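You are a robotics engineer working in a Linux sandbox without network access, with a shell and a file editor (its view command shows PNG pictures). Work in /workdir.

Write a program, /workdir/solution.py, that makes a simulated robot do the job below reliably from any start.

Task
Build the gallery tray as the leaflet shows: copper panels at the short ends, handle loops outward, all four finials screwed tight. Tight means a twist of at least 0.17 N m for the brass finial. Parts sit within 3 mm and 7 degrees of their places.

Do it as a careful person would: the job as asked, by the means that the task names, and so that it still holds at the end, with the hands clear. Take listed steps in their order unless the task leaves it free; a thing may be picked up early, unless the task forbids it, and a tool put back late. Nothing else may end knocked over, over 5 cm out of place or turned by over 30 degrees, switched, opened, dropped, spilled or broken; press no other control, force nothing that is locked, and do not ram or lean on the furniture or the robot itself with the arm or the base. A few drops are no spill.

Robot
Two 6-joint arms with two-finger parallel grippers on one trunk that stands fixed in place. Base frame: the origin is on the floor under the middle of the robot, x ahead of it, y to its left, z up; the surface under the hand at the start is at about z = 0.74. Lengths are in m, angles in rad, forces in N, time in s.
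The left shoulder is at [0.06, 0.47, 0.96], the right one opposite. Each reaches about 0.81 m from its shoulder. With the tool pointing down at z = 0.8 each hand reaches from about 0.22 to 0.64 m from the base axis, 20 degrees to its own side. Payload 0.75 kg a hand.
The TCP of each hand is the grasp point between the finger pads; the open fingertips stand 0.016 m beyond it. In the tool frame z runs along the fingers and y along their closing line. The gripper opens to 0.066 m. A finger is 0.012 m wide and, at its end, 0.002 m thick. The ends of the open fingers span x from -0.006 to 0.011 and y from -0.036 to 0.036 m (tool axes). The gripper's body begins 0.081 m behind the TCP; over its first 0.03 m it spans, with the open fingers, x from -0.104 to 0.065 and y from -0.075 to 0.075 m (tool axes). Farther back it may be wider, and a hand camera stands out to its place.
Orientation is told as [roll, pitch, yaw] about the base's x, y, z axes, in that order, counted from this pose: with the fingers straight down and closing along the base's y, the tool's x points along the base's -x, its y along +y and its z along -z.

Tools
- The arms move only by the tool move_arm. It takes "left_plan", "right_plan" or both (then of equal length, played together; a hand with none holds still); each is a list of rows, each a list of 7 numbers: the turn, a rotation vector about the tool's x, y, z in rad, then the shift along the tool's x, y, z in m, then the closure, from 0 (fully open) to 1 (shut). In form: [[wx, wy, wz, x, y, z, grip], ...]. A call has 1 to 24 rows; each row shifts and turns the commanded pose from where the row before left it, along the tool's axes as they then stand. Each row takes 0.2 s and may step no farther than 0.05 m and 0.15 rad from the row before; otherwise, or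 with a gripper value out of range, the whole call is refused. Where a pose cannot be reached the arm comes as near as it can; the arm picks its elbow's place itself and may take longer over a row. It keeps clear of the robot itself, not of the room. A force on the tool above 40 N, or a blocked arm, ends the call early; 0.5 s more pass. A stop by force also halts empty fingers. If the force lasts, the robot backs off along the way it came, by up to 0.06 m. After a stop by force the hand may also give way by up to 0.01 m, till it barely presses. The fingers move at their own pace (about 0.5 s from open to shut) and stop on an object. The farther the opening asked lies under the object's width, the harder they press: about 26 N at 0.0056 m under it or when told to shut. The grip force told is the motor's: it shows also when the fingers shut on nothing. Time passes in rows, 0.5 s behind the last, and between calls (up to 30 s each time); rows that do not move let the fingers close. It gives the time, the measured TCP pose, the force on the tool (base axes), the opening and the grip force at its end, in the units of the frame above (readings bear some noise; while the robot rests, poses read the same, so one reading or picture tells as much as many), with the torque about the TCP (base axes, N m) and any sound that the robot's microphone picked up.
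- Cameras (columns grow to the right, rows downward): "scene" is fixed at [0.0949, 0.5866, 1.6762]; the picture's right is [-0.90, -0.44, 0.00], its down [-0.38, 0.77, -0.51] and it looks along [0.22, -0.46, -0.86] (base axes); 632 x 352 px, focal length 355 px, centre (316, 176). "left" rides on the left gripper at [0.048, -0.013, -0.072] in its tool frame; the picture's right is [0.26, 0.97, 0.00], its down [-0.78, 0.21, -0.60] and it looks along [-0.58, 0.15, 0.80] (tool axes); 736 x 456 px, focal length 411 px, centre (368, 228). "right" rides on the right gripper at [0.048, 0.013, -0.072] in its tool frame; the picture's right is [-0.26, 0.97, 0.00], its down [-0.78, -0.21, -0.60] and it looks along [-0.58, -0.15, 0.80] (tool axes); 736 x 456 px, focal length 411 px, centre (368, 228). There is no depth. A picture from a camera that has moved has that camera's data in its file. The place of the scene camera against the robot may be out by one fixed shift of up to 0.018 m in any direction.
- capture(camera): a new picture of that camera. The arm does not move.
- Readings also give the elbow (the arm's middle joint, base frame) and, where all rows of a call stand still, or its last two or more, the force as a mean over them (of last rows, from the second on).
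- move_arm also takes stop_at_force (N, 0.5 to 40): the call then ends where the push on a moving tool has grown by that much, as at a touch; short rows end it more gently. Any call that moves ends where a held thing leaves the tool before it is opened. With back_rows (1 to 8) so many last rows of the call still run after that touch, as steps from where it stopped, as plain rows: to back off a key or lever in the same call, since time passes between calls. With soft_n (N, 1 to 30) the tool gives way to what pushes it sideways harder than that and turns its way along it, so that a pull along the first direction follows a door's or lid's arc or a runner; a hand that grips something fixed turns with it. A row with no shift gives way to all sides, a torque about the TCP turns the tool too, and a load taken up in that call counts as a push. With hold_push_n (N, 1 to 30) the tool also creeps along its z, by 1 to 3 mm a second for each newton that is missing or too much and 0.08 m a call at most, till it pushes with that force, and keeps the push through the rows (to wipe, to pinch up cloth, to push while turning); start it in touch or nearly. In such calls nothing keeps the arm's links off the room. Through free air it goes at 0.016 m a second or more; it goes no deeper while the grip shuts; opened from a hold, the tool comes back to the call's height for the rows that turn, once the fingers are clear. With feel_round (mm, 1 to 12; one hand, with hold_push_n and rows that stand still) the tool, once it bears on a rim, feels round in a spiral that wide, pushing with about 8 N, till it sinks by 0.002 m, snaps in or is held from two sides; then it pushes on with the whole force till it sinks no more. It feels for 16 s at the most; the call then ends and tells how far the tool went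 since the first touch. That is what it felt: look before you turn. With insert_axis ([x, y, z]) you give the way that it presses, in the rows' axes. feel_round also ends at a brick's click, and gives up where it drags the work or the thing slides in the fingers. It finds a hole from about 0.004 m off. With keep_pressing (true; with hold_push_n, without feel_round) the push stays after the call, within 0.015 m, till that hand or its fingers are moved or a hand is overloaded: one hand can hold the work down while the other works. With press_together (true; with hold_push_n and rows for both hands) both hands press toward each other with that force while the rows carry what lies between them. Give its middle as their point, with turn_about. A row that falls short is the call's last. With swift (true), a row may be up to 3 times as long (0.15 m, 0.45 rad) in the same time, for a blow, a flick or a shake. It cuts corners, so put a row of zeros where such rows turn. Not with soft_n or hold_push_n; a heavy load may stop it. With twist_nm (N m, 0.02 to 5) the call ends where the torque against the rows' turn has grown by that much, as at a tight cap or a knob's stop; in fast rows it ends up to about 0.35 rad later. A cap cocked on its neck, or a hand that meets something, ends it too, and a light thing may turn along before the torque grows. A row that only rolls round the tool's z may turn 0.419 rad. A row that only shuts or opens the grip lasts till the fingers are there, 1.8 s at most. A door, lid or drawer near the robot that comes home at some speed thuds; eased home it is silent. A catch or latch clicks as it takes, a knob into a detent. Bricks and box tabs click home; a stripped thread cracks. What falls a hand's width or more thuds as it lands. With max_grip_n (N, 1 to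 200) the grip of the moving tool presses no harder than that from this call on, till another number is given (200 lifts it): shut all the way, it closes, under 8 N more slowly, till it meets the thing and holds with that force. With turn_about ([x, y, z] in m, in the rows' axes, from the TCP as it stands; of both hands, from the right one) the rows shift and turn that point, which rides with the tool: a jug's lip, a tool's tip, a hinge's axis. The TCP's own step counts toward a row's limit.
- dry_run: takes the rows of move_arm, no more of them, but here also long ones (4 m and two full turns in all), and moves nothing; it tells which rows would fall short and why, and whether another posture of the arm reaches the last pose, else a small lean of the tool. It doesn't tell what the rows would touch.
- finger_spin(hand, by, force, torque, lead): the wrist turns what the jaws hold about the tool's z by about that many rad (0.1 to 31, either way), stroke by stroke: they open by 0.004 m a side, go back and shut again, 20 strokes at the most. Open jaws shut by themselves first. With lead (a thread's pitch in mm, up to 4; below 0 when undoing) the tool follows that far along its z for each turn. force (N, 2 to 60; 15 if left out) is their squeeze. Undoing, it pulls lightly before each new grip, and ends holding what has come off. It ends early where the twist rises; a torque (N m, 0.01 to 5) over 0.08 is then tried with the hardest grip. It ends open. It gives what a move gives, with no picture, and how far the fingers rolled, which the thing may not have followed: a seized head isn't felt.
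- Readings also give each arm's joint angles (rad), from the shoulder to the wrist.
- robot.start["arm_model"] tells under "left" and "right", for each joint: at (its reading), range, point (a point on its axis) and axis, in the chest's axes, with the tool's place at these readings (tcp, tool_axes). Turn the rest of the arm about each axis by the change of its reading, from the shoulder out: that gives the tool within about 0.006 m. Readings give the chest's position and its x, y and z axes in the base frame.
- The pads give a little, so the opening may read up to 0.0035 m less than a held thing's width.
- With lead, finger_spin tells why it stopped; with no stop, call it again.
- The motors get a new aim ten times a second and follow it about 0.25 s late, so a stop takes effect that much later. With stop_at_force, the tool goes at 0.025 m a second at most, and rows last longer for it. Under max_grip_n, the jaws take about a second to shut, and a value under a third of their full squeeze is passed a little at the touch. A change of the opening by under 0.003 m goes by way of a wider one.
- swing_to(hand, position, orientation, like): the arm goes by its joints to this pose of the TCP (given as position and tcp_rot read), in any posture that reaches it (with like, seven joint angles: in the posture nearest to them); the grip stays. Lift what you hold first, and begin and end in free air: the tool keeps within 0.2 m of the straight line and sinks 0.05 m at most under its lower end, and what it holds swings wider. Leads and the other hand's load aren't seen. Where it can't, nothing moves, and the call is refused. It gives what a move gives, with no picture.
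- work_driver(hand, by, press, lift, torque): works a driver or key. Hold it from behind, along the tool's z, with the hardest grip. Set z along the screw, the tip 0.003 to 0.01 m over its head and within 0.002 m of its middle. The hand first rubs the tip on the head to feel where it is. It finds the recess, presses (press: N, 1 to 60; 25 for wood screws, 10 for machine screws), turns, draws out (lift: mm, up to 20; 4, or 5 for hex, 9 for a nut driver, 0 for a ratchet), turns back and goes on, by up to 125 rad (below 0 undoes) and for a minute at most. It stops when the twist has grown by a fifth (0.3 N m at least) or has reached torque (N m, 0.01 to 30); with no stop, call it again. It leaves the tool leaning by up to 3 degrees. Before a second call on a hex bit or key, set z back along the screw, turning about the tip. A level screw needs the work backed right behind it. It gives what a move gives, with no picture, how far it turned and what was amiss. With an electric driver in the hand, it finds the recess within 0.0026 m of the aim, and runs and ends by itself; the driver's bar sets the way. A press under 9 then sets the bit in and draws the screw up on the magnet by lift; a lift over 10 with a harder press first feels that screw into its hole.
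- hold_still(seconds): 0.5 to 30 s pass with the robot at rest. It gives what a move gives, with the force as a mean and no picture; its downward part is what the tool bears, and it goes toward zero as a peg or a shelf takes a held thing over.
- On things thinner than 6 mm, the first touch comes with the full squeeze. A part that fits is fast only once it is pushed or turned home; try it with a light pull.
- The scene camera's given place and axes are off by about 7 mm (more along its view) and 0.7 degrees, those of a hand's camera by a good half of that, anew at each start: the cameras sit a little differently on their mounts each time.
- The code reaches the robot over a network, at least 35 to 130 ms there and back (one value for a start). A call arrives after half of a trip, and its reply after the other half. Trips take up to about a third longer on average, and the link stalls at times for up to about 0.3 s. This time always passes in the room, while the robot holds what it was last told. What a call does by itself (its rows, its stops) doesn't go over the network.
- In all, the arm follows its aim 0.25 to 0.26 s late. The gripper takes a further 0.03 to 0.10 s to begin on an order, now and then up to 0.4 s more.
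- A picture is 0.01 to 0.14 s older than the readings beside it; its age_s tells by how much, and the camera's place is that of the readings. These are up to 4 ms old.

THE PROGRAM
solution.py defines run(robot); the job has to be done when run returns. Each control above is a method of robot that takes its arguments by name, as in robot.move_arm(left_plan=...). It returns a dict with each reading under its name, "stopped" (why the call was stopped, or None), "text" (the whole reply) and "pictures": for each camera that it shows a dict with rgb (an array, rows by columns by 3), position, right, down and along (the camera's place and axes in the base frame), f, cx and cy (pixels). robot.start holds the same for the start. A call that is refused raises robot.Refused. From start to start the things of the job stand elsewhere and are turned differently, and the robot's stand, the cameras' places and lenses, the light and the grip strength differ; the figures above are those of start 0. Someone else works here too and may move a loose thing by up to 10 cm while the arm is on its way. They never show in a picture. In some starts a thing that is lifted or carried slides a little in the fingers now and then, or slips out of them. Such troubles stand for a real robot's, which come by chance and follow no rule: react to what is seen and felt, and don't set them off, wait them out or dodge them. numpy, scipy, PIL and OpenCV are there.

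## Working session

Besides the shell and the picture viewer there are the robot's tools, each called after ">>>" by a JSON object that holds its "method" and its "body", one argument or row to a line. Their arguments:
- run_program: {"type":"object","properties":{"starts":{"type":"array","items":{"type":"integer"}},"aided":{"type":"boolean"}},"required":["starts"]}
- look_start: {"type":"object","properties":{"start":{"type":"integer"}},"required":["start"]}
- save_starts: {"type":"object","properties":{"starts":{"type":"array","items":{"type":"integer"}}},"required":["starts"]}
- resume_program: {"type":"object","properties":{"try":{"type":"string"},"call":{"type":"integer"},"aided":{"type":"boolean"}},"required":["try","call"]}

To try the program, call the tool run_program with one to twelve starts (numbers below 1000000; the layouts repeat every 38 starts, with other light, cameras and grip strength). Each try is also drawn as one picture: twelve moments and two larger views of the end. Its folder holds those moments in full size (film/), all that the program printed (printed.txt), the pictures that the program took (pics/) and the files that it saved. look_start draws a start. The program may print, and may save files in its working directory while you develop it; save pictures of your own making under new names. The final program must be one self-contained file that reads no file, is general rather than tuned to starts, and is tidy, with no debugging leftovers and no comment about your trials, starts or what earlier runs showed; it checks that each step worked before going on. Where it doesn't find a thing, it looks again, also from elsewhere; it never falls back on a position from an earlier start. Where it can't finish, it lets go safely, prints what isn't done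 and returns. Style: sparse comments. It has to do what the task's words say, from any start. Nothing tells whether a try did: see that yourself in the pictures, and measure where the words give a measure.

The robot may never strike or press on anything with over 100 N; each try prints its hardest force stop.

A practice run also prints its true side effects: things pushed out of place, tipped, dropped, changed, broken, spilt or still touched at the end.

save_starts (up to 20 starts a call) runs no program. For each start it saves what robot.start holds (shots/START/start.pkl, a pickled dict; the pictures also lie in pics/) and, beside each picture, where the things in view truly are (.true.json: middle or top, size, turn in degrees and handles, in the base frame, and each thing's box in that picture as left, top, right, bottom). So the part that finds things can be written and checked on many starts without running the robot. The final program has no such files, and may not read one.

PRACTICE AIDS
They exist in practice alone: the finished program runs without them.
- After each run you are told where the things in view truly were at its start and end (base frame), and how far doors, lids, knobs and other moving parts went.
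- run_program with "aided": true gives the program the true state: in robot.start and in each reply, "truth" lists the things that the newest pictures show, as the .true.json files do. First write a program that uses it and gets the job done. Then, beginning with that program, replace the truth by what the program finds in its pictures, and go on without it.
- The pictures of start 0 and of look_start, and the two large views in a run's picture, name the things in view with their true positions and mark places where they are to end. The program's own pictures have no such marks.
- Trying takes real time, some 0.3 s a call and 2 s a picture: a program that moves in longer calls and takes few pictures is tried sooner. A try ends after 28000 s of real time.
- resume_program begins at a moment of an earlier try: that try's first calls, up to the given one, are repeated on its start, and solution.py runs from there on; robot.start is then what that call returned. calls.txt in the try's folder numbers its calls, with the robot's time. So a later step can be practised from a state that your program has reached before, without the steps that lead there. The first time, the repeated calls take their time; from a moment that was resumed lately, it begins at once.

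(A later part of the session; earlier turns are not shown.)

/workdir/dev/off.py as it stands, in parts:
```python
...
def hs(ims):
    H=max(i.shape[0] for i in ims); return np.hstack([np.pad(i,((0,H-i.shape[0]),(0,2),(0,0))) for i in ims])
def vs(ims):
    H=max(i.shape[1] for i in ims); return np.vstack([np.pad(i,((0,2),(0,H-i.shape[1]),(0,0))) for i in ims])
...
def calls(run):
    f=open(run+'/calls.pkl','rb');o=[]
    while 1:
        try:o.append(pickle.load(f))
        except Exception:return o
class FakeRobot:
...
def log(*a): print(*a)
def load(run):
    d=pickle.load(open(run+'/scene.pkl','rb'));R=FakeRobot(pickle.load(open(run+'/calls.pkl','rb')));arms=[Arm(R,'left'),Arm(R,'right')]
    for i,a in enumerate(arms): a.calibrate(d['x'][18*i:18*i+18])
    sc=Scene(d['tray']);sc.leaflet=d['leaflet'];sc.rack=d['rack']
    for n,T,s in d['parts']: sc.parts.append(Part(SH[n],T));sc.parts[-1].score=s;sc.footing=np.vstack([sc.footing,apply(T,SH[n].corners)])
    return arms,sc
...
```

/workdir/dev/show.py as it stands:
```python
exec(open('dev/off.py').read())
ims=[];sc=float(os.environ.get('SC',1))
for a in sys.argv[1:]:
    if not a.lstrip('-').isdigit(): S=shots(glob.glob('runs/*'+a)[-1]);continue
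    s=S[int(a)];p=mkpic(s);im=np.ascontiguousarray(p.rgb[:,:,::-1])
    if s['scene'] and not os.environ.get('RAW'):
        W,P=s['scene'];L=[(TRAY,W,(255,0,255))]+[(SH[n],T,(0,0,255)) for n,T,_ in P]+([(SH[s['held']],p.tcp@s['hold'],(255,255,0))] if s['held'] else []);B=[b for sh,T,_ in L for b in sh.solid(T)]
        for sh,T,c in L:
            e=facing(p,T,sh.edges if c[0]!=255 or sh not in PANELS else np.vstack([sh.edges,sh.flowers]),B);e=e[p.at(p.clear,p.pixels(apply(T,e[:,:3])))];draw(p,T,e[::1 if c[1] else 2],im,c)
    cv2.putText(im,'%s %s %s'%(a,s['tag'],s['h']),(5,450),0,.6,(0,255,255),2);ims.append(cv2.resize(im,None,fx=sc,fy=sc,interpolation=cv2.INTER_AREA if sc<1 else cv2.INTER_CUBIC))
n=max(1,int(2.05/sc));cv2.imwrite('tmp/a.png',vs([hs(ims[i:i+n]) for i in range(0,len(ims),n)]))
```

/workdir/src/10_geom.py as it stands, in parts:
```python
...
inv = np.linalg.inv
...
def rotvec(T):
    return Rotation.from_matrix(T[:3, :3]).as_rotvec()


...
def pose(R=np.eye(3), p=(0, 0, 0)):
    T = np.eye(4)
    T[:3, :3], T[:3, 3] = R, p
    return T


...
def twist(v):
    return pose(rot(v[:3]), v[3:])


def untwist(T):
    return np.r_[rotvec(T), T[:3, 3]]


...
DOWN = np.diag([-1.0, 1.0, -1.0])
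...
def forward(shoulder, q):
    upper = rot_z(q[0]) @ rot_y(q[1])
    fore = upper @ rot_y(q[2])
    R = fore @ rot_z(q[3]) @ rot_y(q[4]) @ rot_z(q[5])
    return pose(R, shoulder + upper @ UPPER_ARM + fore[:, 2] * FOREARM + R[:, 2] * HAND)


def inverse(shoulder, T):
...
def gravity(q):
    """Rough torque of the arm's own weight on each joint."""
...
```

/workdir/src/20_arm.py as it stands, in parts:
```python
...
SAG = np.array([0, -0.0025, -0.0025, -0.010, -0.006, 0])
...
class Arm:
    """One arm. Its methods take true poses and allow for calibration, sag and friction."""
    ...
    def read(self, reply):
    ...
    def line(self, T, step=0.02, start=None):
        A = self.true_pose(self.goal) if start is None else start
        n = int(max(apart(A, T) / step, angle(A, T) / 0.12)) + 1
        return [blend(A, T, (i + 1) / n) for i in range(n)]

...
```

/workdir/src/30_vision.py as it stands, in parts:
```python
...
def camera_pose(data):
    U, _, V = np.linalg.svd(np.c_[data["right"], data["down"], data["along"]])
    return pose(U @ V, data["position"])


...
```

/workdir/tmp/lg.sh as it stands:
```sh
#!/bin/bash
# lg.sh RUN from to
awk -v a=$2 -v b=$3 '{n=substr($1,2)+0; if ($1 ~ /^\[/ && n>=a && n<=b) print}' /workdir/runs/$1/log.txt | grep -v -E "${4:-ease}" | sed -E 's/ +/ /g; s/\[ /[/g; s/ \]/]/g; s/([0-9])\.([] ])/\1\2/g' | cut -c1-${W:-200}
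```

View /workdir/tmp/a.png

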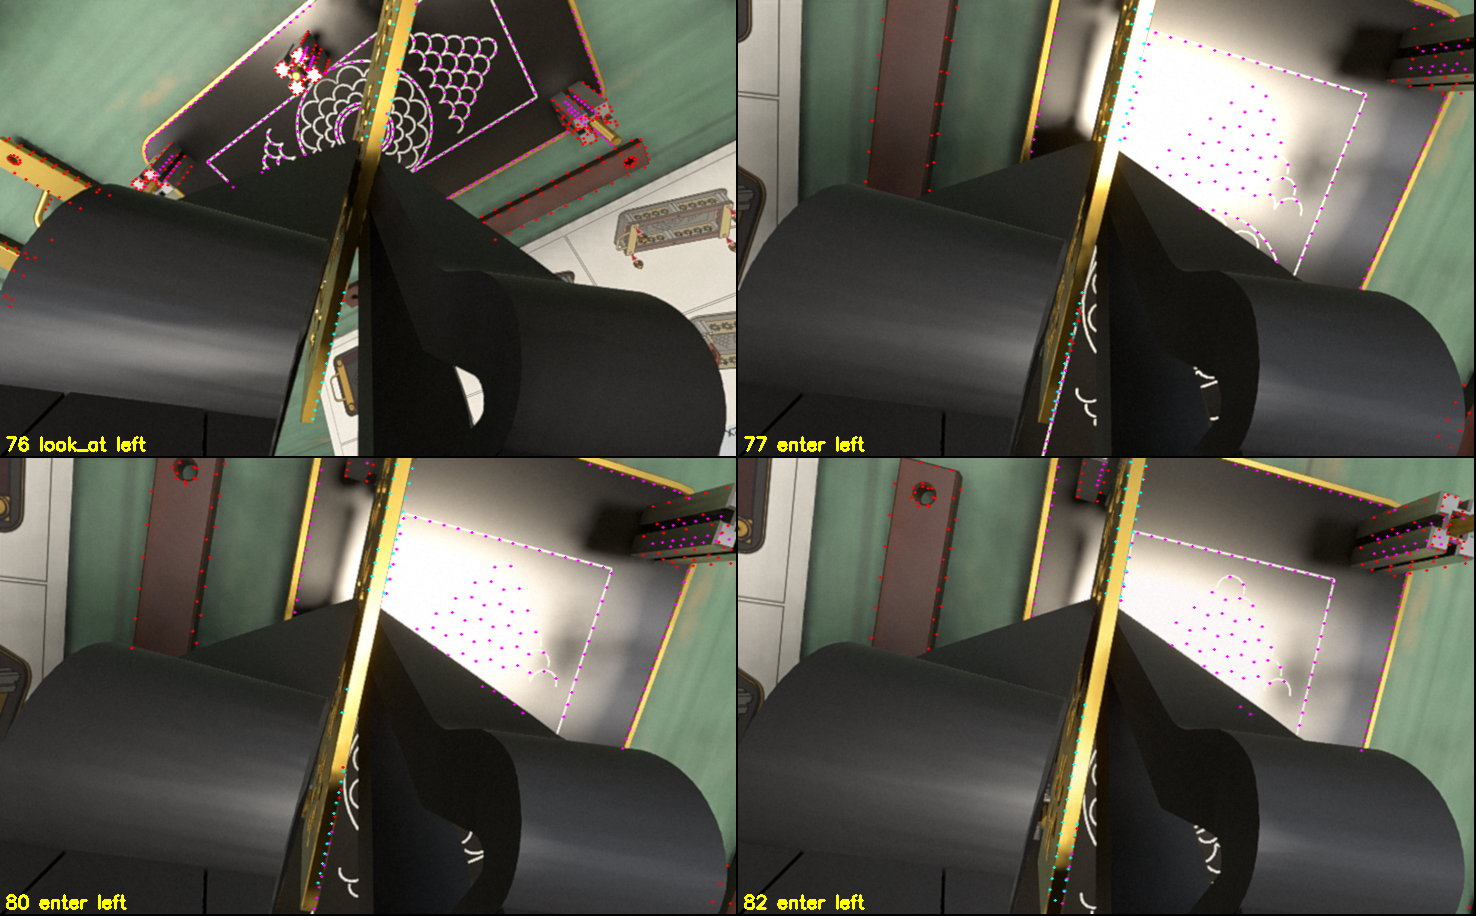

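```bash
cd /workdir; export OMP_NUM_THREADS=1; cat > tmp/f1.py <<'EOF'
exec(open('dev/off.py').read())
def trace(run):
    C=calls(run);R=FakeRobot(C[0]);out={}
    for name in ('left','right'):
        a=Arm(R,name);aim=a.reading;L=[]
        for n,(k,kw,r) in enumerate(C[1:],1):
            if isinstance(r,str): continue
            if k=='swing_to' and kw['hand']==name:
                aim=pose(Rotation.from_euler('xyz',kw['orientation']).as_matrix()@DOWN,kw['position']);qs=[inverse(a.shoulder,aim)]
            elif k=='move_arm' and name+'_plan' in kw:
                qs=[]
                for row in kw[name+'_plan']: aim=aim@twist(np.array(row[:6]));qs.append(inverse(a.shoulder,aim))
            elif k=='capture' and kw['camera']==name:
                if L: L[-1]['q2']=inverse(a.shoulder,camera_pose(r['pictures'][name])@inv(a.mount))
                continue
            else: continue
            a.read(r);bad=bool(r['stopped']) or any('out of reach' in x for x in r)
            L.append(dict(n=n,qs=np.array(qs),q=a.q,bad=bad,gap=a.gap,z=a.reading[2,3],F=a.force,t=r['time']))
            if r['stopped']: aim=a.reading
        out[name]=L
    return out
if __name__=='__main__':
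  D={}
  for run in sorted(glob.glob('runs/018_*')):
    T=D[run]=trace(run)
    for name,L in T.items():
        tr=np.zeros(6);last=L[0]['qs'][0];rows=[]
        for e in L:
            for q in e['qs']: tr=np.clip(tr+(q-last)/np.array([.002,.014,.007,.002,.003,.002]),-1,1);last=q
            if not e['bad'] and e['z']>.85: rows.append((last-e['q'],tr,gravity(last)))
        E,TR,G=map(np.array,zip(*rows));s=''
        for j in range(6):
            A=np.c_[TR[:,j],G[:,j],np.ones(len(E))];m=np.abs(TR[:,j])>.99;w=m*1.
            for it in range(5):
                c=np.linalg.lstsq(A*w[:,None],E[:,j]*w,rcond=None)[0];r=E[:,j]-A@c;w=m/np.maximum(1,np.abs(r)/.002)
            s+=' |%5.1f%5.1f%5.1f (%.1f)'%(*c*1e3,np.median(np.abs(r[m]))*1480)
        print(run[-7:],name[0],len(E),s)
  pickle.dump(D,open('tmp/traces.pkl','wb'))
EOF
python tmp/f1.py
```

```text
_start1 l 135  |  1.4  0.0  0.1 (2.7) | 15.9 -4.2  6.9 (7.4) |  8.7 10.7-33.7 (14.4) |  2.5-13.2  4.0 (6.9) |  1.2-35.0 -2.2 (11.6) |  3.1  0.0 -3.6 (7.8)
_start1 r 96  |  1.6  0.0  1.7 (2.6) | 16.6 -4.1  7.3 (5.3) |  6.9  0.4 -8.4 (4.4) |  2.5-18.7 -2.4 (4.9) |  3.4 -8.9  1.4 (4.7) |  2.6  0.0  2.2 (4.5)
start13 l 245  |  1.9  0.0  0.8 (2.5) | 14.9 -4.1  8.1 (3.9) |  8.0  2.6-12.3 (6.1) |  2.0-13.0 -3.6 (3.3) |  2.6-15.7 -2.3 (6.2) |  2.2  0.0  1.1 (4.2)
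start13 r 142  |  1.9  0.0 -3.5 (4.6) | 15.2 -3.7  3.2 (5.0) |  8.8  1.2 -9.9 (4.1) |  0.1 -9.9  1.6 (3.3) |  3.2 -1.9 -1.2 (4.1) |  2.6  0.0 -2.1 (4.5)
start15 l 229  |  0.7  0.0 -4.5 (4.1) | 14.9 -3.0  3.1 (5.9) |  5.9 -3.9  9.5 (8.1) |  2.4-21.0  0.8 (3.4) |  2.7-19.4 -5.3 (6.8) |  3.6  0.0 -0.1 (5.9)
start15 r 72  |  0.5  0.0  0.4 (2.3) | 14.4 -2.6 -0.2 (5.9) |  8.0 -4.5  3.9 (7.6) |  2.0-18.0 -1.8 (3.7) |  3.9-15.1  4.5 (6.2) |  1.3  0.0  1.4 (3.1)
start19 l 183  |  0.4  0.0 -0.8 (3.3) | 14.8 -4.1 12.4 (7.5) |  5.4-16.8 57.7 (11.0) |  1.5-24.5 -2.9 (3.8) |  3.6 34.7-11.6 (13.5) |  0.7  0.0  2.0 (5.6)
start19 r 25  |  1.1  0.0  1.2 (2.6) | 13.9 -3.4  5.6 (2.9) |  8.9 -0.6 -9.8 (2.3) |  2.2-21.0 -2.3 (2.1) |  2.3 26.9 -2.6 (6.3) |  2.5  0.0  1.2 (4.1)
start20 l 183  |  1.0  0.0  1.7 (2.8) | 15.3 -4.2  5.8 (8.4) |  7.7 -0.6 -7.9 (6.6) |  2.0-10.6 -0.1 (2.5) |  4.9 -5.6  5.6 (7.5) |  3.5  0.0 -1.7 (4.1)
start20 r 87  |  1.3  0.0  1.0 (2.8) | 15.5 -3.8  4.6 (4.7) |  8.6 -0.6 -3.5 (6.0) |  1.7-28.8  0.6 (2.6) |  4.5  5.8 -2.1 (6.0) |  1.5  0.0  3.0 (4.3)
_start3 l 21  |  1.9  0.0  1.6 (2.2) | 15.1 -3.7  7.2 (4.3) |  9.3  9.0-38.3 (5.3) |  1.5-21.6 -0.5 (1.8) |  1.3 -5.7  0.2 (2.4) |  0.7  0.0  1.4 (5.5)
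_start3 r 23  |  1.5  0.0 -0.2 (4.6) | 11.5 -1.2-12.9 (6.0) |  8.9-65.4232.9 (19.5) | -0.7-28.4  0.3 (2.0) |  6.0 69.6-16.5 (6.9) |  3.1  0.0  0.6 (4.6)
_start6 l 176  |  1.1  0.0 -0.4 (2.4) | 15.1 -4.0  6.7 (6.1) |  8.8-10.0 18.2 (7.5) |  1.9 -5.8  0.5 (2.8) |  6.6 -4.9  7.1 (11.2) |  1.9  0.0  0.4 (4.2)
_start6 r 95  |  1.9  0.0 -1.4 (2.5) | 13.3 -3.7  4.4 (4.9) |  6.7 -0.9 -3.6 (5.1) |  1.0-13.9  0.5 (1.5) |  4.4 -0.9 -0.2 (4.8) |  2.7  0.0 -2.3 (4.3)
_start8 l 153  |  0.7  0.0 -1.0 (3.2) | 14.7 -4.0  4.8 (6.9) |  7.7  1.1 -9.6 (5.5) |  2.5 -9.8  1.4 (2.6) |  3.2 -1.9  2.8 (5.2) |  3.5  0.0 -2.2 (4.4)
_start8 r 100  |  1.4  0.0  1.3 (3.8) | 14.6 -2.8  0.5 (5.4) |  9.5 -6.6 10.2 (4.1) |  1.8  3.9 -1.1 (4.2) |  5.3-12.4  6.5 (5.8) |  3.4  0.0  5.2 (6.5)
```

```bash
cd /workdir; grep ease runs/018_start19/log.txt | awk 'NR%9==0' | sed -E 's/ +/ /g' | head -32; grep -h reply runs/018_*/log.txt | cut -c1-220 | head -20
```

```text
[123 218s p48] ease [-0. -0.6 0. ] [-3.1 0.8 -1.9 3.3 0.6 -7. ] [ 0.3 -3.8 2.6 -4.4 -5.4 4.2]
[157 266s p55] ease [-0.4 0.6 -0.8] [ 0.1 -0. 3.4 0.4 -2.7 4.2] [ 0.8 -2.1 -1.4 0.1 -0.8 0.8]
[198 330s p63] ease [-0.9 0.4 0.3] [-1.2 -2.7 3.1 6.8 0.6 -6.2] [ 4.7 -2.7 9.8 -6.4 -7.6 4.8]
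[235 389s p70] ease [ 0.6 -0.3 0. ] [-0.1 2.4 -4.8 2.3 0.8 -3. ] [ 1.6 0.1 0.6 -3.8 -2.9 -0.8]
[270 453s p77] ease [-0.6 0.9 -3.5] [-0.2 8.5 -6.7 3.4 8.4 -3.4] [ -2.1 -0.4 10.9 -7.5 -12. -0.4]
[290 482s p80] ease [-1.2 -0.9 -1.7] [ -3. 9.1 -14.2 5.7 13.7 -11.1] [ 1. 2.5 2.8 -9.6 -9.7 5. ]
[315 520s p84] ease [ 2.1 -0.8 1.1] [ 1.3 -1.4 -5.6 -4.6 -1.5 5.6] [-2.7 -0.8 12. -5.9 -9.3 1.5]
[340 556s p89] ease [ 0.9 -0.2 -0.8] [-0.2 4.5 -4.9 0.3 1.1 0.6] [ -2. 1.8 12. -3.8 -12. -1.8]
[376 611s p97] ease [ 2. 1.2 -0.7] [ 6.1 0.3 1.3 -2.1 -4. 8.6] [-6.7 0.2 9.1 -0.7 -8.9 -8.3]
[400 647s p100] ease [-1.2 -0. -2.5] [-4.1 6.7 -1.5 4.4 2.1 2.8] [ -2.7 -0.8 8.2 -6. -11.8 -2.2]
[427 688s p104] ease [-0.1 -1. 0.4] [-3.8 3.2 -6.9 2.5 11.6 -5.2] [ -0.7 2.4 8.5 -3. -12. -1.7]
[445 714s p107] ease [-0.8 1.4 -0.8] [ 5. 1.4 1.6 -2.9 -0.1 0.7] [ -4.2 7.3 8.8 -0.5 -12. -1.6]
[473 752s p113] ease [-2.6 0.7 -1.5] [-1.5 -0.9 7.5 -5.8 -2.4 3.5] [ 0. 11.1 5. 0.5 -11.2 -1.4]
[497 787s p116] ease [-1.5 0.8 1.3] [-3.8 3. -7.8 4.1 20.1 -1.6] [ 2.6 9.7 8.6 -3.7 -12. 2. ]
[524 829s p120] ease [-1.2 0.8 3.8] [-1.4 -9.5 0.7 8.1 12.2 -1.2] [ 2.5 12. 8.7 -3.5 -12. 2.7]
[549 864s p125] ease [-0.4 -1.2 1.8] [-3.3 -1. -3.5 0.3 9.3 1.5] [ 1.3 12. 4.4 -2.8 -12. 2.5]
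[574 899s p129] ease [-0.9 3.3 -2. ] [ 1.2 -6. 16. -3.1 1. 2.1] [ -1. 2.6 5.1 9.6 -12. -12. ]
[604 945s p134] ease [-1.6 3. 2.4] [ 0.1 -5.4 -1.5 14.8 19.5 -14.9] [ -0.8 12. 6.2 -6.9 -12. 4.1]
[630 979s p138] ease [-0.9 2.4 0.8] [ 2. -0.1 -2.9 1.6 17. 3.5] [ -1.3 10.5 12. -7. -12. 3.6]
[654 1015s p141] ease [-2.7 3.3 2. ] [ -0.5 -4.6 0.2 4. 23.8 -10. ] [ -4.9 12. 11.9 -5. -12. 0.8]
[684 1056s p147] ease [-4.3 1.4 4.8] [ 0.9 -14.7 3.6 -3.3 25.8 5.1] [ 0.3 12. 5.4 -8.4 -12. 6.3]
[709 1089s p151] ease [-2.1 3.4 1.1] [ 3.1 -3.2 2.6 0. 16.6 -2.2] [ -6. 11.2 11.1 -9.3 -12. 7.2]
[732 1122s p154] ease [-2.4 2.1 3. ] [ 1.9 -2.4 -5.6 -3.1 27.8 1.9] [ -8.4 12. 12. -3.5 -12. 2.6]
[761 1162s p160] ease [-3.6 -0.3 4.1] [-2.8 -7.3 -2.1 -1.4 26.1 -0.7] [ -2.6 12. 12. -6. -12. 8.7]
[784 1192s p164] ease [-1.9 -1.5 2. ] [ -2.5 10.6 -23.7 -5.2 37.2 4.1] [ -7.8 3.5 12. -3.8 -12. 7.2]
[802 1218s p167] ease [-2.7 2.2 4.8] [-1.5 -6.7 -4.7 4.7 29.9 -1.5] [ -5.8 12. 12. -8.9 -12. 5.3]
[825 1252s p171] ease [-1.5 -0.6 6.1] [ -2.4 -6. -12.6 -0.4 36.2 -5.4] [ -4.3 12. 12. -7.6 -12. 11.2]
[843 1279s p174] ease [-2. 0.1 8.3] [ -1. -8.8 -15.9 -0.6 48.6 -2.5] [ -3.4 12. 12. -8. -12. 9.5]
[157 269s p55]   reply move_arm {'stopped': 'stopped in row 9 (left hand): the held thing left the tool; the commanded pose is now the measured one', 'stopped in row 9 (left hand)': 'the held thing left the tool; the com
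[381 627s p100]   reply move_arm {'stopped': 'stopped in row 7 (right hand): the held thing left the tool; the commanded pose is now the measured one', 'stopped in row 7 (right hand)': 'the held thing left the tool; the 
[650 1028s p151]   reply move_arm {'stopped': 'stopped in row 7 (right hand): the held thing left the tool; the commanded pose is now the measured one', 'heard': 'thud', 'stopped in row 7 (right hand)': 'the held thing l
    raise Failed(self.reply["stopped"] or f"the {self.name} arm fell short")
    raise Failed(self.reply["stopped"] or f"the {self.name} arm fell short")
[154 261s p54]   reply move_arm {'stopped': 'stopped in row 3 (left hand): the held thing left the tool; the commanded pose is now the measured one', 'stopped in row 3 (left hand)': 'the held thing left the tool; the com
[910 1457s p247]   reply move_arm {'stopped': 'stopped in row 6 (right hand): the torque grew by the amount asked; the commanded pose is now the measured one', 'stopped in row 6 (right hand)': 'the torque grew by the amo
[968 1533s p255]   reply move_arm {'stopped': 'stopped in row 7 (right hand): the torque grew by the amount asked; the commanded pose is now the measured one', 'stopped in row 7 (right hand)': 'the torque grew by the amo
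[1079 1710s p272]   reply move_arm {'stopped': 'stopped in row 5 (left hand): the torque grew by the amount asked; the commanded pose is now the measured one', 'stopped in row 5 (left hand)': 'the torque grew by the amou
[1184 1892s p290]   reply move_arm {'stopped': 'stopped in row 5 (left hand): the torque grew by the amount asked; the commanded pose is now the measured one', 'stopped in row 5 (left hand)': 'the torque grew by the amou
[101 165s p43]   reply move_arm {'stopped': 'stopped in row 7 (left hand): the held thing left the tool; the commanded pose is now the measured one', 'stopped in row 7 (left hand)': 'the held thing left the tool; the com
[780 1378s p174]   reply move_arm {'stopped': 'stopped in row 9 (right hand): the torque grew by the amount asked; the commanded pose is now the measured one', 'stopped in row 9 (right hand)': 'the torque grew by the amo
[865 1539s p187]   reply move_arm {'stopped': 'stopped in row 10 (right hand): the torque grew by the amount asked; the commanded pose is now the measured one', 'stopped in row 10 (right hand)': 'the torque grew by the a
[988 1765s p209]   reply move_arm {'stopped': 'stopped in row 6 (left hand): the torque grew by the amount asked; the commanded pose is now the measured one', 'stopped in row 6 (left hand)': 'the torque grew by the amoun
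[676 1077s p152]   reply move_arm {'left hand out of reach, approached as far as the arm can': 'row 5 (row 5: joint 2 at its end (1 is at the shoulder); short by 0.01 m and 0.017 rad)'}
[850 1369s p185]   reply move_arm {'stopped': 'stopped in row 9 (right hand): the torque grew by the amount asked; the commanded pose is now the measured one', 'stopped in row 9 (right hand)': 'the torque grew by the amo
[933 1503s p198]   reply move_arm {'stopped': 'stopped in row 10 (right hand): the torque grew by the amount asked; the commanded pose is now the measured one', 'stopped in row 10 (right hand)': 'the torque grew by the a
[1018 1649s p213]   reply move_arm {'stopped': 'stopped in row 15 (left hand): the torque grew by the amount asked; the commanded pose is now the measured one', 'stopped in row 15 (left hand)': 'the torque grew by the am
[1130 1837s p230]   reply move_arm {'stopped': 'stopped in row 6 (left hand): the torque grew by the amount asked; the commanded pose is now the measured one', 'stopped in row 6 (left hand)': 'the torque grew by the amou
[44 86s p19]   reply move_arm {'right hand out of reach, approached as far as the arm can': "row 14 (row 14: the arm would meet the robot's body; short by 0.006 m and 0.0 rad)"}
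```

```bash
cd /workdir; export OMP_NUM_THREADS=1; python -c "import matplotlib; print(matplotlib.__version__)"; cat > dev/plot.py <<'EOF'
def plot(series,W=1400,H=130,x=None,marks=()):
    ims=[]
    for name,ys,*lim in series:
        ys=np.atleast_2d(ys);lo,hi=lim if lim else (np.nanmin(ys),np.nanmax(ys));im=np.full((H,W,3),255,np.uint8)
        X=np.arange(ys.shape[1]) if x is None else np.array(x);px=lambda v:((v-X[0])/(X[-1]-X[0])*(W-1));py=lambda v:(H-1)*(hi-v)/(hi-lo+1e-12)
        cv2.line(im,(0,int(py(0))),(W,int(py(0))),(190,190,190),1)
        for m in marks: cv2.line(im,(int(px(m)),0),(int(px(m)),H),(200,230,200),1)
        for y,c in zip(ys,[(200,0,0),(0,0,220),(0,150,0),(0,0,0)]):
            for a,b in zip(px(X),py(y)):
                if np.isfinite(b): cv2.circle(im,(int(a),int(np.clip(b,0,H-1))),1,c,-1)
        cv2.putText(im,'%s [%.3g,%.3g]'%(name,lo,hi),(2,12),0,.4,(0,0,0),1);ims.append(im)
    cv2.imwrite('tmp/a.png',vs(ims))
EOF
cat > tmp/f2.py <<'EOF'
exec(open('dev/off.py').read());exec(open('dev/plot.py').read())
D=pickle.load(open('tmp/traces.pkl','rb'));L=D['runs/'+sys.argv[1]][sys.argv[2]]
tr=np.zeros(6);last=L[0]['qs'][0];E=[];N=[]
for e in L:
    for q in e['qs']: tr=np.clip(tr+(q-last)/np.array([.002,.014,.007,.002,.003,.002]),-1,1);last=q
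    E.append(last-e['q']-SAG*gravity(last)-np.array([1,14.5,7.5,2,3,2])*1e-3*tr);N.append(e['n'])
E=np.array(E)*1e3
th=[int(l[1:].split()[0]) for l in open('runs/'+sys.argv[1]+'/log.txt') if ' thread' in l]
plot([('j%d'%j,E[:,j],-40,40) for j in range(6)],x=N,marks=th)
EOF
python tmp/f2.py 018_start19 left
```

```text
Traceback (most recent call last):
  File "<string>", line 1, in <module>
    import matplotlib; print(matplotlib.__version__)
    ^^^^^^^^^^^^^^^^^
ModuleNotFoundError: No module named 'matplotlib'
```

View /workdir/tmp/a.png

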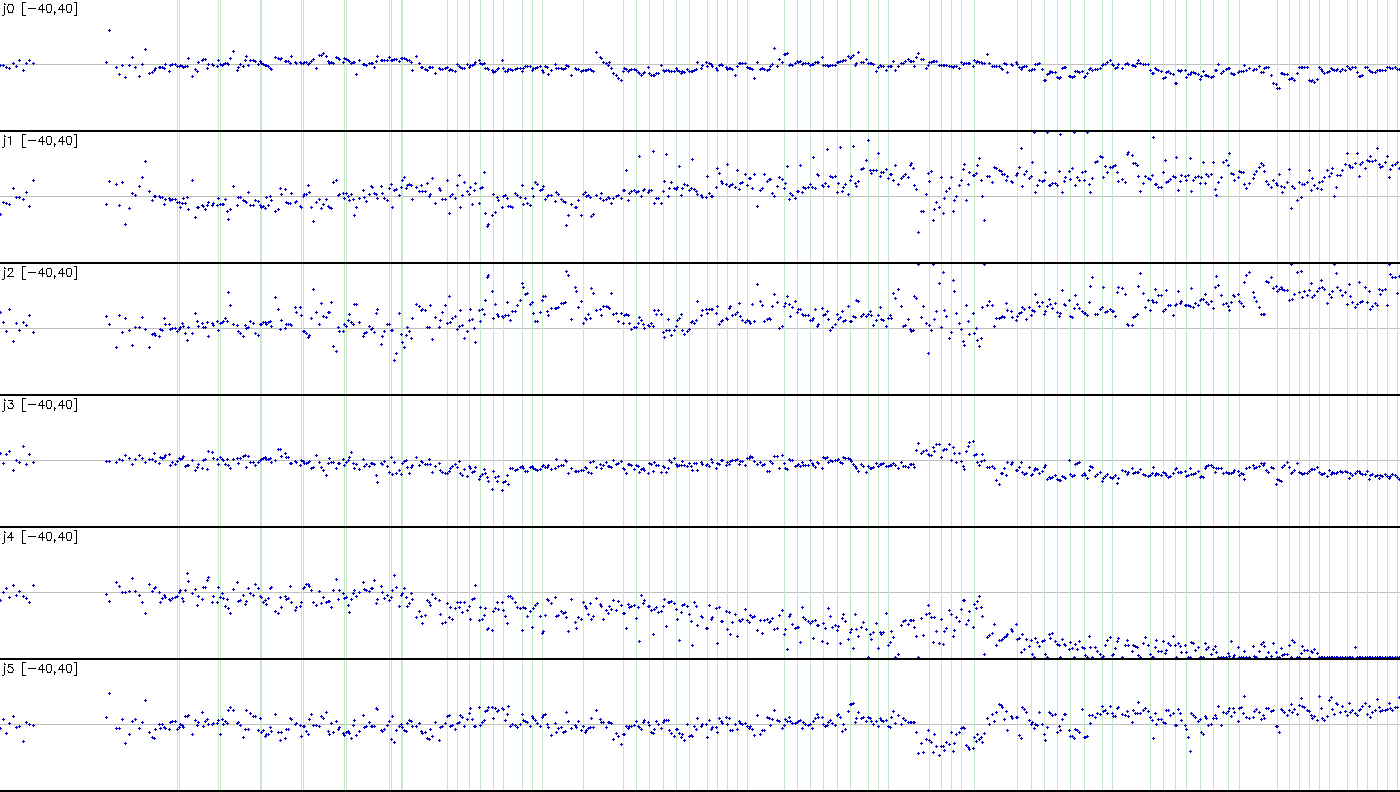

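```bash
cd /workdir; export OMP_NUM_THREADS=1; grep -B1 swing runs/018_start13/calls.txt | tail -9; cat > tmp/f3.py <<'EOF'
exec(open('dev/off.py').read());exec(open('dev/plot.py').read())
from scipy.ndimage import gaussian_filter1d as gf
D=pickle.load(open('tmp/traces.pkl','rb'))
dd=np.array([e['q2']-e['q'] for T in D.values() for L in T.values() for e in L if 'q2' in e]);print('settle',dd.std(0)*1e3,dd.mean(0)*1e3)
P=[]
for run,T in D.items():
  ease={int(l[1:].split()[0]) for l in open(run+'/log.txt') if ' ease' in l}
  for name,L in T.items():
    if len(L)<100: continue
    tr=np.zeros(6);last=L[0]['qs'][0];E=[];X=[];M=[];TR=[]
    for e in L:
        l0=last
        for q in e['qs']: tr=np.clip(tr+(q-last)/np.array([.002,.014,.007,.002,.003,.002]),-1,1);last=q
        E.append(last-e['q']-SAG*gravity(last));X.append(last-l0);M.append(e['n'] in ease);TR.append(tr)
    E,X,M,TR=map(np.array,(E,X,M,TR))
    F=np.array([1,14.5,7.5,2,3,2])*1e-3*TR
    base=gf((E-F)*M[:,None],20,axis=0)/(gf(M*1.,20)[:,None]+1e-9)
    P.append(np.c_[X,E-base][M])
P=np.vstack(P)*1e3;ims=[]
for j in range(6):
    im=np.full((300,460,3),255,np.uint8);cv2.line(im,(0,150),(460,150),(200,200,200));cv2.line(im,(230,0),(230,300),(200,200,200))
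    for k in (-20,-10,10,20): cv2.line(im,(0,150-6*k),(460,150-6*k),(230,230,230))
    for x,y in P[:,[j,6+j]]: cv2.circle(im,(int(230+np.arcsinh(x/20)*75),int(150-6*y)),1,(200,0,0),-1)
    ims.append(im)
cv2.imwrite('tmp/a.png',vs([hs(ims[:3]),hs(ims[3:])]))
EOF
python tmp/f3.py
```

```text
--
990 1555.8 s move_arm
991 1556.6 s swing_to
--
1092 1723.2 s move_arm
1093 1724.0 s swing_to
--
1196 1904.3 s move_arm
1197 1905.2 s swing_to
settle [2.08 3.32 6.07 1.87 3.44 2.92] [ 0.13  0.29 -0.34 -0.31  0.17  0.26]
```

View /workdir/tmp/a.png

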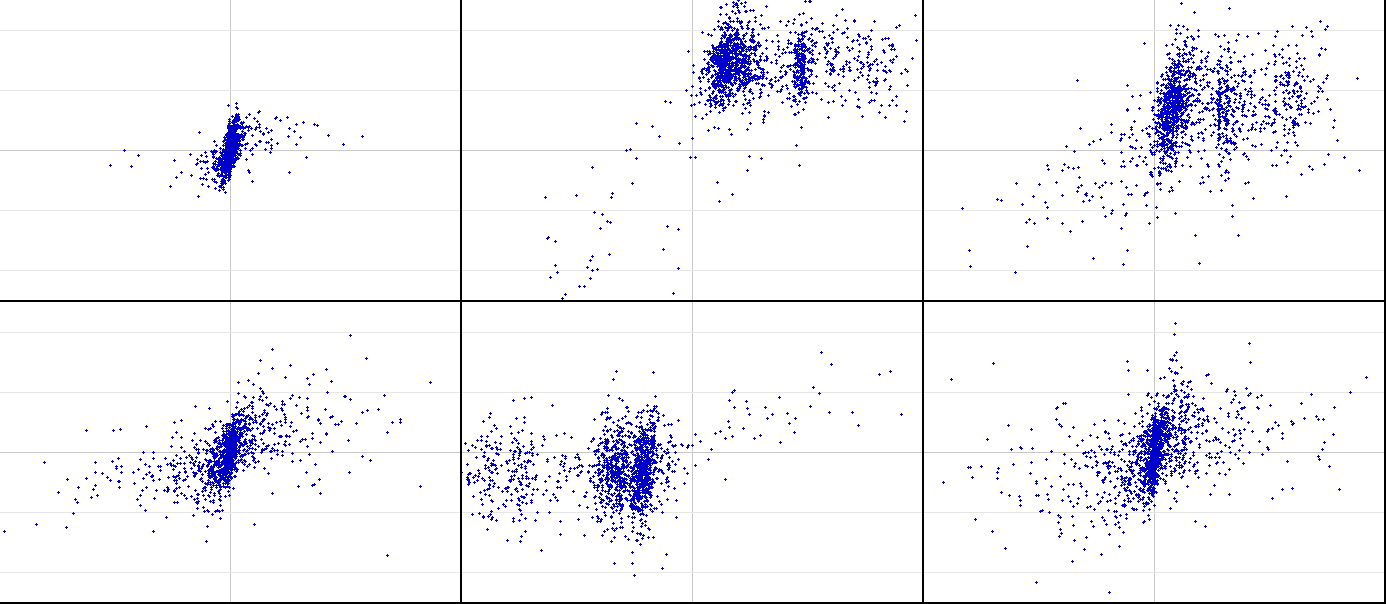

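```bash
cd /workdir; export OMP_NUM_THREADS=1; cat > tmp/f4.py <<'EOF'
exec(open('dev/off.py').read())
np.set_printoptions(precision=1)
C=calls('runs/018_start19');a=Arm(FakeRobot(C[0]),'left')
print([ (k,v) for k,v in C[241][2].items() if k not in('truth','pictures','text')], C[241][2]['text'][:300])
J=[];P=[]
for n,(k,kw,r) in enumerate(C[1:],1):
    if k=='move_arm' and 'left_plan' in kw:
        a.read(r);j=np.array(r['left_joint angles']);J.append(j[[0,1,3,4,5,6]]-a.q)
    if k=='capture' and kw['camera']=='left':
        T=camera_pose(r['pictures']['left'])@inv(a.mount);d=np.r_[rotvec(T@inv(a.reading)),(T-a.reading)[:3,3]]*1e3;P.append(d)
        if 250<n<345: print(n,d,(inverse(a.shoulder,T)-a.q)*1e3,len(C[n-1][1].get('left_plan',[])),r['pictures']['left'].get('age_s'))
print(np.std(J,0)*1e3,np.mean(J,0)*1e3,np.std(P,0))
R=np.array([np.r_[r['right_position'],r['right_tcp_rot']] for k,kw,r in C[100:300] if k=='move_arm']);print(R.std(0)*1e3)
EOF
python tmp/f4.py
```

```text
[('stopped', None), ('taken', '')] taken
251 [ 1.5  1.2 -0.3 -0.5  0.9 -0.2] [ 0.4 -3.5  7.1 -0.1 -1.5  1. ] 5 0.027
253 [-0.1  1.2  1.2 -0.4  0.6 -0.1] [ 1.5 -0.8  1.5 -0.4  0.5  0.4] 13 0.033
257 [-0.5  0.1  1.   0.4  0.2 -0.1] [ 1.   1.1 -1.5 -0.5  0.4  0.2] 1 0.04
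263 [-0.5 -0.7  1.2  0.9  0.6 -0.1] [ 1.7 -0.2  0.8 -0.1 -1.2  1. ] 15 0.032
265 [ 1.   2.  -1.1 -0.4  0.8  0.2] [ 0.9 -1.8  2.2 -1.   1.8  2. ] 20 0.036
269 [-0.6 -1.   2.2  0.9  1.1 -0.1] [ 2.2 -1.9  4.4 -0.4 -3.4  1.4] 1 0.031
275 [-0.2 -1.   0.9  0.8  0.7 -0.1] [ 1.7 -0.5  1.3  0.  -1.4  1.4] 1 0.043
282 [-0.2 -0.4  1.5  0.6  0.9 -0.2] [ 1.7 -1.3  3.3 -0.4 -2.2  1.1] 1 0.043
289 [ 0.3  0.4  0.1  0.8  1.1 -0.1] [ 2.5 -0.5  1.3 -0.8  0.8  2.7] 1 0.029
297 [ 1.5 -0.1  0.9  0.6  1.1 -0.4] [ 1.7 -0.9  2.7  0.8 -0.6  0.9] 1 0.021
303 [-0.4 -0.2  1.3  0.8  1.3 -0.1] [ 2.6 -1.8  4.1 -1.6 -1.5  3.1] 1 0.023
311 [0.5 1.8 0.1 0.4 0.1 0.8] [ 0.3  1.2 -4.3  0.2  4.9 -0.5] 15 0.029
314 [0.3 1.  2.2 0.7 0.1 0.1] [ 0.9  2.4 -4.7 -0.7  3.1 -1.4] 1 0.042
320 [-0.1  0.9  2.2  0.6 -0.   0. ] [ 0.8  2.3 -4.3 -1.1  2.8 -1.3] 1 0.034
326 [-1.2  1.1  2.5  0.2  0.  -0.2] [ 1.2  1.5 -1.6 -1.9  0.9 -0.4] 1 0.017
333 [ 0.5 -0.6 -1.2 -0.2  0.4 -0.1] [ 0.6 -1.1  1.6  0.8 -0.9  1.5] 6 0.031
335 [-2.3  0.5  1.   0.2  0.5 -0.1] [ 2.9  0.4  0.  -2.9 -0.2  3.4] 3 0.025
339 [-0.5  1.6  0.6  0.3  0.1 -0. ] [ 0.7  1.7 -2.7 -0.6  2.5  0.3] 1 0.022
[ 717.6    0.8    1.2  462.4    1.2 1845.6] [1220.4    1.7   -2.2  138.1    1.1  312.2] [1.1 1.1 1.  0.5 0.5 0.4]
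[0.  0.  0.1 0.  0.  1. ]
```

```bash
cd /workdir; export OMP_NUM_THREADS=1; cat > tmp/f5.py <<'EOF'
exec(open('dev/off.py').read())
np.set_printoptions(precision=2)
for run in sorted(glob.glob('runs/018_*'))[:5]:
  C=calls(run)
  for h in ('left','right'):
    a=Arm(FakeRobot(C[0]),h);A=[];b=[];dj=[]
    for n,(k,kw,r) in enumerate(C[1:],1):
        if k=='move_arm':
            a.read(r);j=np.array(r[h+'_joint angles'])
            if n==200 and run[-2:]=='t1': print(j,a.q)
        if k=='capture' and kw['camera']==h:
            T=camera_pose(r['pictures'][h])@inv(a.mount);d=untwist(inv(a.reading)@T);R=a.reading[:3,:3];p=a.reading[:3,3]-[.4,0,.85]
            Ad=np.zeros((6,6));Ad[:3,:3]=Ad[3:,3:]=R.T;Ad[3:,:3]=R.T@np.cross(np.eye(3),p).T
            A.append(np.c_[np.eye(6),Ad]);b.append(d)
    A=np.array(A);b=np.array(b);x=np.linalg.lstsq(A.reshape(-1,12),b.ravel(),rcond=None)[0]
    print(run[-7:],h[0],'tool',x[:6]*1e3,'base',x[6:]*1e3,'res',np.median(np.abs(b-A@x),0)*1480)
print(C[0]['pictures']['left']['position'],C[0]['pictures']['left']['right'],C[0]['left_position'])
EOF
python tmp/f5.py
```

```text
[0.93 0.91 0.   0.8  0.41 1.03 2.37] [-0.93  0.91  0.8  -0.41  1.04 -2.37]
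_start1 l tool [ 0.93  0.41 -1.28  0.76 -0.36 -0.37] base [ 0.94 -0.38 -0.28  0.54  0.33 -0.57] res [0.86 1.1  0.82 0.24 0.17 0.32]
[-0.03 -0.26  0.    2.22 -0.03  1.17 -0.06] [-0.03 -0.26  2.22 -0.03  1.17 -0.06]
_start1 r tool [ 2.23  1.77 -2.15  1.48 -0.57 -0.3 ] base [ 1.65 -1.   -0.85  1.79  0.79 -0.06] res [1.1  1.17 0.82 0.27 0.34 0.33]
start13 l tool [ 1.85 -1.22  1.15 -0.6   0.33 -0.8 ] base [ 0.16  0.68  0.03 -0.62 -0.36 -0.72] res [0.81 0.88 0.95 0.32 0.22 0.33]
start13 r tool [ 0.81 -0.81  0.93 -1.59  0.4  -0.16] base [ 0.2   0.61  0.18 -1.73 -0.78 -0.22] res [0.96 1.19 0.81 0.3  0.22 0.3 ]
start15 l tool [ 0.01 -1.16  0.17 -0.5  -0.48 -0.54] base [ 0.57  1.17 -0.77 -0.7   0.45 -0.76] res [0.85 1.1  0.99 0.28 0.21 0.33]
start15 r tool [-0.05 -0.72 -1.41 -1.06 -1.2   0.02] base [ 0.57  0.82 -1.12 -0.98  1.24  0.07] res [0.9  1.04 1.4  0.33 0.19 0.28]
start19 l tool [ 0.92  0.42 -0.21 -0.03 -0.61 -0.53] base [ 0.52  0.14  0.27  0.2   0.75 -0.63] res [0.89 0.79 0.76 0.24 0.17 0.22]
start19 r tool [ 0.58 -0.44  1.37  0.44 -1.55  0.62] base [0.93 0.14 0.3  0.59 1.64 0.51] res [0.73 0.97 1.26 0.33 0.29 0.23]
start20 l tool [-0.53 -0.56  0.12  0.26  0.05 -0.27] base [-0.6   0.3   0.65  0.67  0.   -0.44] res [0.75 0.97 0.86 0.23 0.19 0.24]
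start20 r tool [-1.72 -1.41  0.1   1.52 -0.13  0.23] base [-0.36  0.37  0.71  1.44 -0.1   0.14] res [0.85 0.94 1.16 0.34 0.24 0.34]
[0.27 0.14 1.08] [-0.25  0.97  0.01] [0.3197, 0.1502, 1.0083]
```

```bash
cd /workdir; export OMP_NUM_THREADS=1; cat > tmp/f6.py <<'EOF'
exec(open('dev/off.py').read())
np.set_printoptions(precision=2)
def reg(P):
    A=[];b=[]
    for U,T in P:
        d=untwist(inv(U)@T);R=U[:3,:3];p=U[:3,3]-[.4,0,.85]
        Ad=np.zeros((6,6));Ad[:3,:3]=Ad[3:,3:]=R.T;Ad[3:,:3]=R.T@np.cross(np.eye(3),p).T
        A.append(np.c_[np.eye(6),Ad]);b.append(d)
    A=np.array(A);b=np.array(b);x=np.linalg.lstsq(A.reshape(-1,12),b.ravel(),rcond=None)[0]
    return 'tool',x[:6]*1e3,'base',x[6:]*1e3,'res',np.median(np.abs(b-A@x),0)*1480
for run in sorted(glob.glob('runs/018_*'))[:2]:
  C=calls(run)
  for h in ('left','right'):
    a=Arm(FakeRobot(C[0]),h);P1=[];P2=[];P3=[];sg=np.array([-a.side,1,1,-a.side,1,-a.side])
    for n,(k,kw,r) in enumerate(C[1:],1):
        if k=='move_arm' and h+'_plan' in kw:
            a.read(r);j=np.array(r[h+'_joint angles'])[[0,1,3,4,5,6]]*sg;F=forward(a.shoulder,j);P1.append((F,a.reading))
            if h in r['pictures']: P3.append((F,camera_pose(r['pictures'][h])@inv(a.mount)))
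        if k=='capture' and kw['camera']==h: P2.append((F,camera_pose(r['pictures'][h])@inv(a.mount)))
    print(run[-7:],h[0],'joint>read',*reg(P1));print(run[-7:],h[0],'joint>cam ',*reg(P2),len(P3))
r=C[100][2];print(r['text'][:900]);print({k:v for k,v in C[2+[c[0] for c in C[2:]].index('capture')][2]['pictures']['left'].items()})
EOF
python tmp/f6.py
```

```text
_start1 l joint>read tool [-0.05 -0.78 -0.75 -0.01 -0.03  0.  ] base [ 0.06  0.11  0.11 -0.19  0.2   0.21] res [0.99 1.01 1.16 0.33 0.33 0.4 ]
_start1 l joint>cam  tool [ 0.86 -0.37 -2.09  0.77 -0.37 -0.25] base [ 0.93 -0.32 -0.2   0.35  0.58 -0.24] res [0.75 1.17 0.96 0.42 0.34 0.53] 0
_start1 r joint>read tool [ 0.03 -0.78  0.72  0.03 -0.   -0.  ] base [-0.11  0.09 -0.01 -0.22 -0.17  0.21] res [1.03 0.95 1.08 0.3  0.33 0.41]
_start1 r joint>cam  tool [ 2.29  0.99 -1.72  1.59 -0.58 -0.47] base [ 1.35 -0.69 -1.04  1.53  0.66 -0.16] res [0.78 1.58 1.21 0.42 0.36 0.51] 0
start13 l joint>read tool [-0.04 -0.82 -0.56 -0.03  0.02 -0.04] base [-0.11 -0.03  0.27 -0.19  0.21  0.2 ] res [0.87 1.12 1.03 0.29 0.29 0.4 ]
start13 l joint>cam  tool [ 1.75 -2.06  0.03 -0.58  0.34 -0.83] base [ 0.08  0.7  -0.18 -0.87 -0.14 -0.58] res [0.87 1.18 1.18 0.43 0.36 0.52] 0
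start13 r joint>read tool [-0.   -0.77  0.43 -0.06 -0.01 -0.1 ] base [-0.01 -0.07 -0.17 -0.25 -0.17  0.06] res [0.87 1.11 1.01 0.31 0.33 0.35]
start13 r joint>cam  tool [ 1.01 -1.55  1.52 -1.63  0.38  0.06] base [ 0.38  0.6   0.21 -2.02 -0.93  0.16] res [0.83 1.05 1.16 0.43 0.43 0.58] 0
time: 183.6
left_position: [0.6048, 0.4925, 0.7755]
left_tcp_rot: [0.047, 0.0, 0.152]
left_ft_force: [-0.4, 0.6, 2.4]
left_torque: [0.03, 0.09, -0.01]
left_finger_gap: 0.036
left_grasp_force: 0.1
left_joint angles: [-0.024, 0.906, 0.0, 1.087, -0.051, 1.155, 0.148]
left_elbow: [0.333, 0.477, 1.098]
right_position: [0.3234, -0.4791, 0.953]
right_tcp_rot: [-0.03, -0.018, 0.03]
right_ft_force: [-0.7, -0.4, 0.2]
right_torque: [0.0, -0.03, 0.01]
right_finger_gap: 0.066
right_grasp_force: 0.2
right_joint angles: [-0.012, -0.255, 0.0, 2.211, -0.031, 1.169, -0.03]
right_elbow: [0.0421, -0.4701, 1.265]
left joints allow a turn about the tool's z of: [3.142, -2.793]
chest position: [0.0001, -0.0, 0.9599]
chest axes: [[1.0, 0.0, 0.0], [0.0, 1.0, 0.0], [0.0, 0.0, 1.0]]
{'position': array([0.31, 0.2 , 0.98]), 'right': array([ 0.82,  0.56, -0.09]), 'down': array([ 0.37, -0.42,  0.82]), 'along': array([ 0.42, -0.71, -0.56]), 'f': 410.9, 'cx': 368.0, 'cy': 228.0, 'age_s': 0.031}
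```

```bash
cd /workdir; export OMP_NUM_THREADS=1; W=130 tmp/lg.sh 018_start13 440 470; echo; W=130 tmp/lg.sh 018_start20 585 606;echo; W=130 tmp/lg.sh 018_start1 362 382; SC=.5 python dev/show.py 018_start13 113 114 115 116 018_start20 135 136 137 138 018_start1 98 99 100 101
```

```text
[441 692s p111] at grasp [-4.8 4.2 -3.1 0.8 -0.1 -0.7]
[442 693s p111] gap 2.2 [-2.8 3.2 -3.3 0.4 0.2 0.3]
[446 702s p112] load 18 0.783 [0.8 -49.5 -3.1 -0.8 -0 1.3] [9.5 46.2 8.1 2.4 0.2 1.5]
[446 702s p112] tray 430 0.754 [-0.1 1 0.6 0.1 -0.3 -0.2] [0.9 0.7 0.5 0 0 0.1]
[449 704s p113] load 21 0.84 [-0.3 -14.6 4.6 -0.5 0 0.7] [9.5 45.7 8.2 2.3 0.2 1.5]
[449 704s p113] tray 394 0.876 [-0.2 -0.2 -1 -0.3 0.3 0.2] [0.9 0.6 0.4 0 0 0.1]
[451 710s p113] thread 40 -7.91 [0.1 0.8] [0.6 -1.4 1.6]
[452 711s p113] sink 24 24.9 [0.6 1] [1.1 -0.8 0.4]
[453 712s p113] sink 11 12.5 [1.6 1.1] [1.5 -1.5 2.1]
[454 714s p113] sink -2 1.76 [2 1.1] [0.2 -0.7 2.3]
[454 714s p113] seated 1.76 [2.3 1] [0.2 -0.7 2.3]
[458 718s p114] tray 528 0.733 [0.4 2.4 0.5 0 -0.3 0.2] [0.9 0.7 0.5 0 0 0.1]
[458 718s p114] part 88 0.946 0.892 [0 0 3.8 0.7 -0.4 0.1]
[458 718s p114] MOVE copper panel 0.53 right [416.7 -2.7 769.7] [417 -127.8 750.5] 10 -16 
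[462 730s p115] part 91 0.835 0.94 [-0 -0 6.2 0.2 0.4 -0]
[466 733s p116] part 81 0.942 0.94 [0 0 -0.3 -0.8 -0 -0]
[468 736s p116] at grasp [-0.9 -0.5 -0.2 0 0.4 -0.8]
[469 737s p116] gap 2.2 [-4.2 -4.5 -2.1 0.2 1 -0.2]
[470 739s p116] TROUBLE the copper panel is not in the fingers

[587 937s p134] thread 40 -12 [0.2 1] [1.3 0.4 0.3]
[588 938s p134] sink 24 20.5 [0.5 0.6] [-0.8 -0.2 0.7]
[589 940s p134] sink 11 7.72 [0.3 0.5] [0 -1.6 0.2]
[590 941s p134] sink -2 -0.685 [0.7 -0.2] [-0.8 2 8.1]
[590 941s p134] seated -0.685 [0.8 -0.2] [-0.8 2 8.1]
[594 946s p135] tray 523 0.826 [0.3 1.2 0.6 -0.1 0.1 0] [0.9 0.7 0.7 0 0.1 0.1]
[594 946s p135] part 90 0.833 0.94 [-0 -0 9.6 -0.6 -0.1 0]
[594 946s p135] MOVE copper panel 0.673 right [413.2 7.3 769.5] [404.4 -117.4 750.2] -20 7 
[598 957s p136] part 81 0.9 0.701 [0 0 10.4 0.6 0.2 -0]
[602 961s p137] part 66 0.892 0.935 [0 0 0.5 -0.3 -0.1 -0.2]
[604 964s p137] at grasp [-2.4 -5.4 -2.5 -1.6 -0.1 1.2]
[605 965s p137] gap 2 [-2.8 -1.3 -0.7 -0.8 -0.2 1.4]
[606 967s p137] TROUBLE the copper panel is not in the fingers

[363 600s p97] thread 40 -8.16 [0.6 -0.2] [0.8 -0.2 -0.1]
[364 601s p97] sink 24 24.8 [0.4 -0.9] [-0.6 0.8 0.8]
[365 603s p97] sink 11 10.7 [0.3 -0.5] [-0.5 0.6 -0.1]
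[366 604s p97] sink -2 0.415 [0.8 -1.5] [-0.1 -1 3.4]
[366 604s p97] seated 0.415 [1 -1.6] [-0.1 -1 3.4]
[370 609s p98] tray 718 0.795 [1.1 -1.1 0.9 -0 -0.5 0.4] [0.8 0.6 0.5 0.1 0.1 0.1]
[370 609s p98] part 85 0.944 0.94 [-0 -0 2.6 0.7 0.8 0.1]
[370 609s p98] MOVE brass panel 1.29 right [393.9 -37.9 769.9] [518.8 -39.8 750.2] 20 -16 
[373 616s p99] part 59 0.518 0.945 [-0 -0 -6.1 0.6 -0.5 -0.1]
[377 620s p100] part 73 0.83 0.94 [0 0 10.2 -0.4 0 -0]
[379 624s p100] at grasp [-1.5 -0.4 0.7 -0.1 0.8 0.1]
[380 625s p100] gap 2.1 [-1.4 1.6 0.7 -0.1 1 0.3]
[381 627s p100] reply move_arm {'stopped': 'stopped in row 7 (right hand): the held thing left the tool; the commanded pose is now
[381 627s p100] TROUBLE stopped in row 7 (right hand): the held thing left the tool; the commanded pose is now the measured one
```

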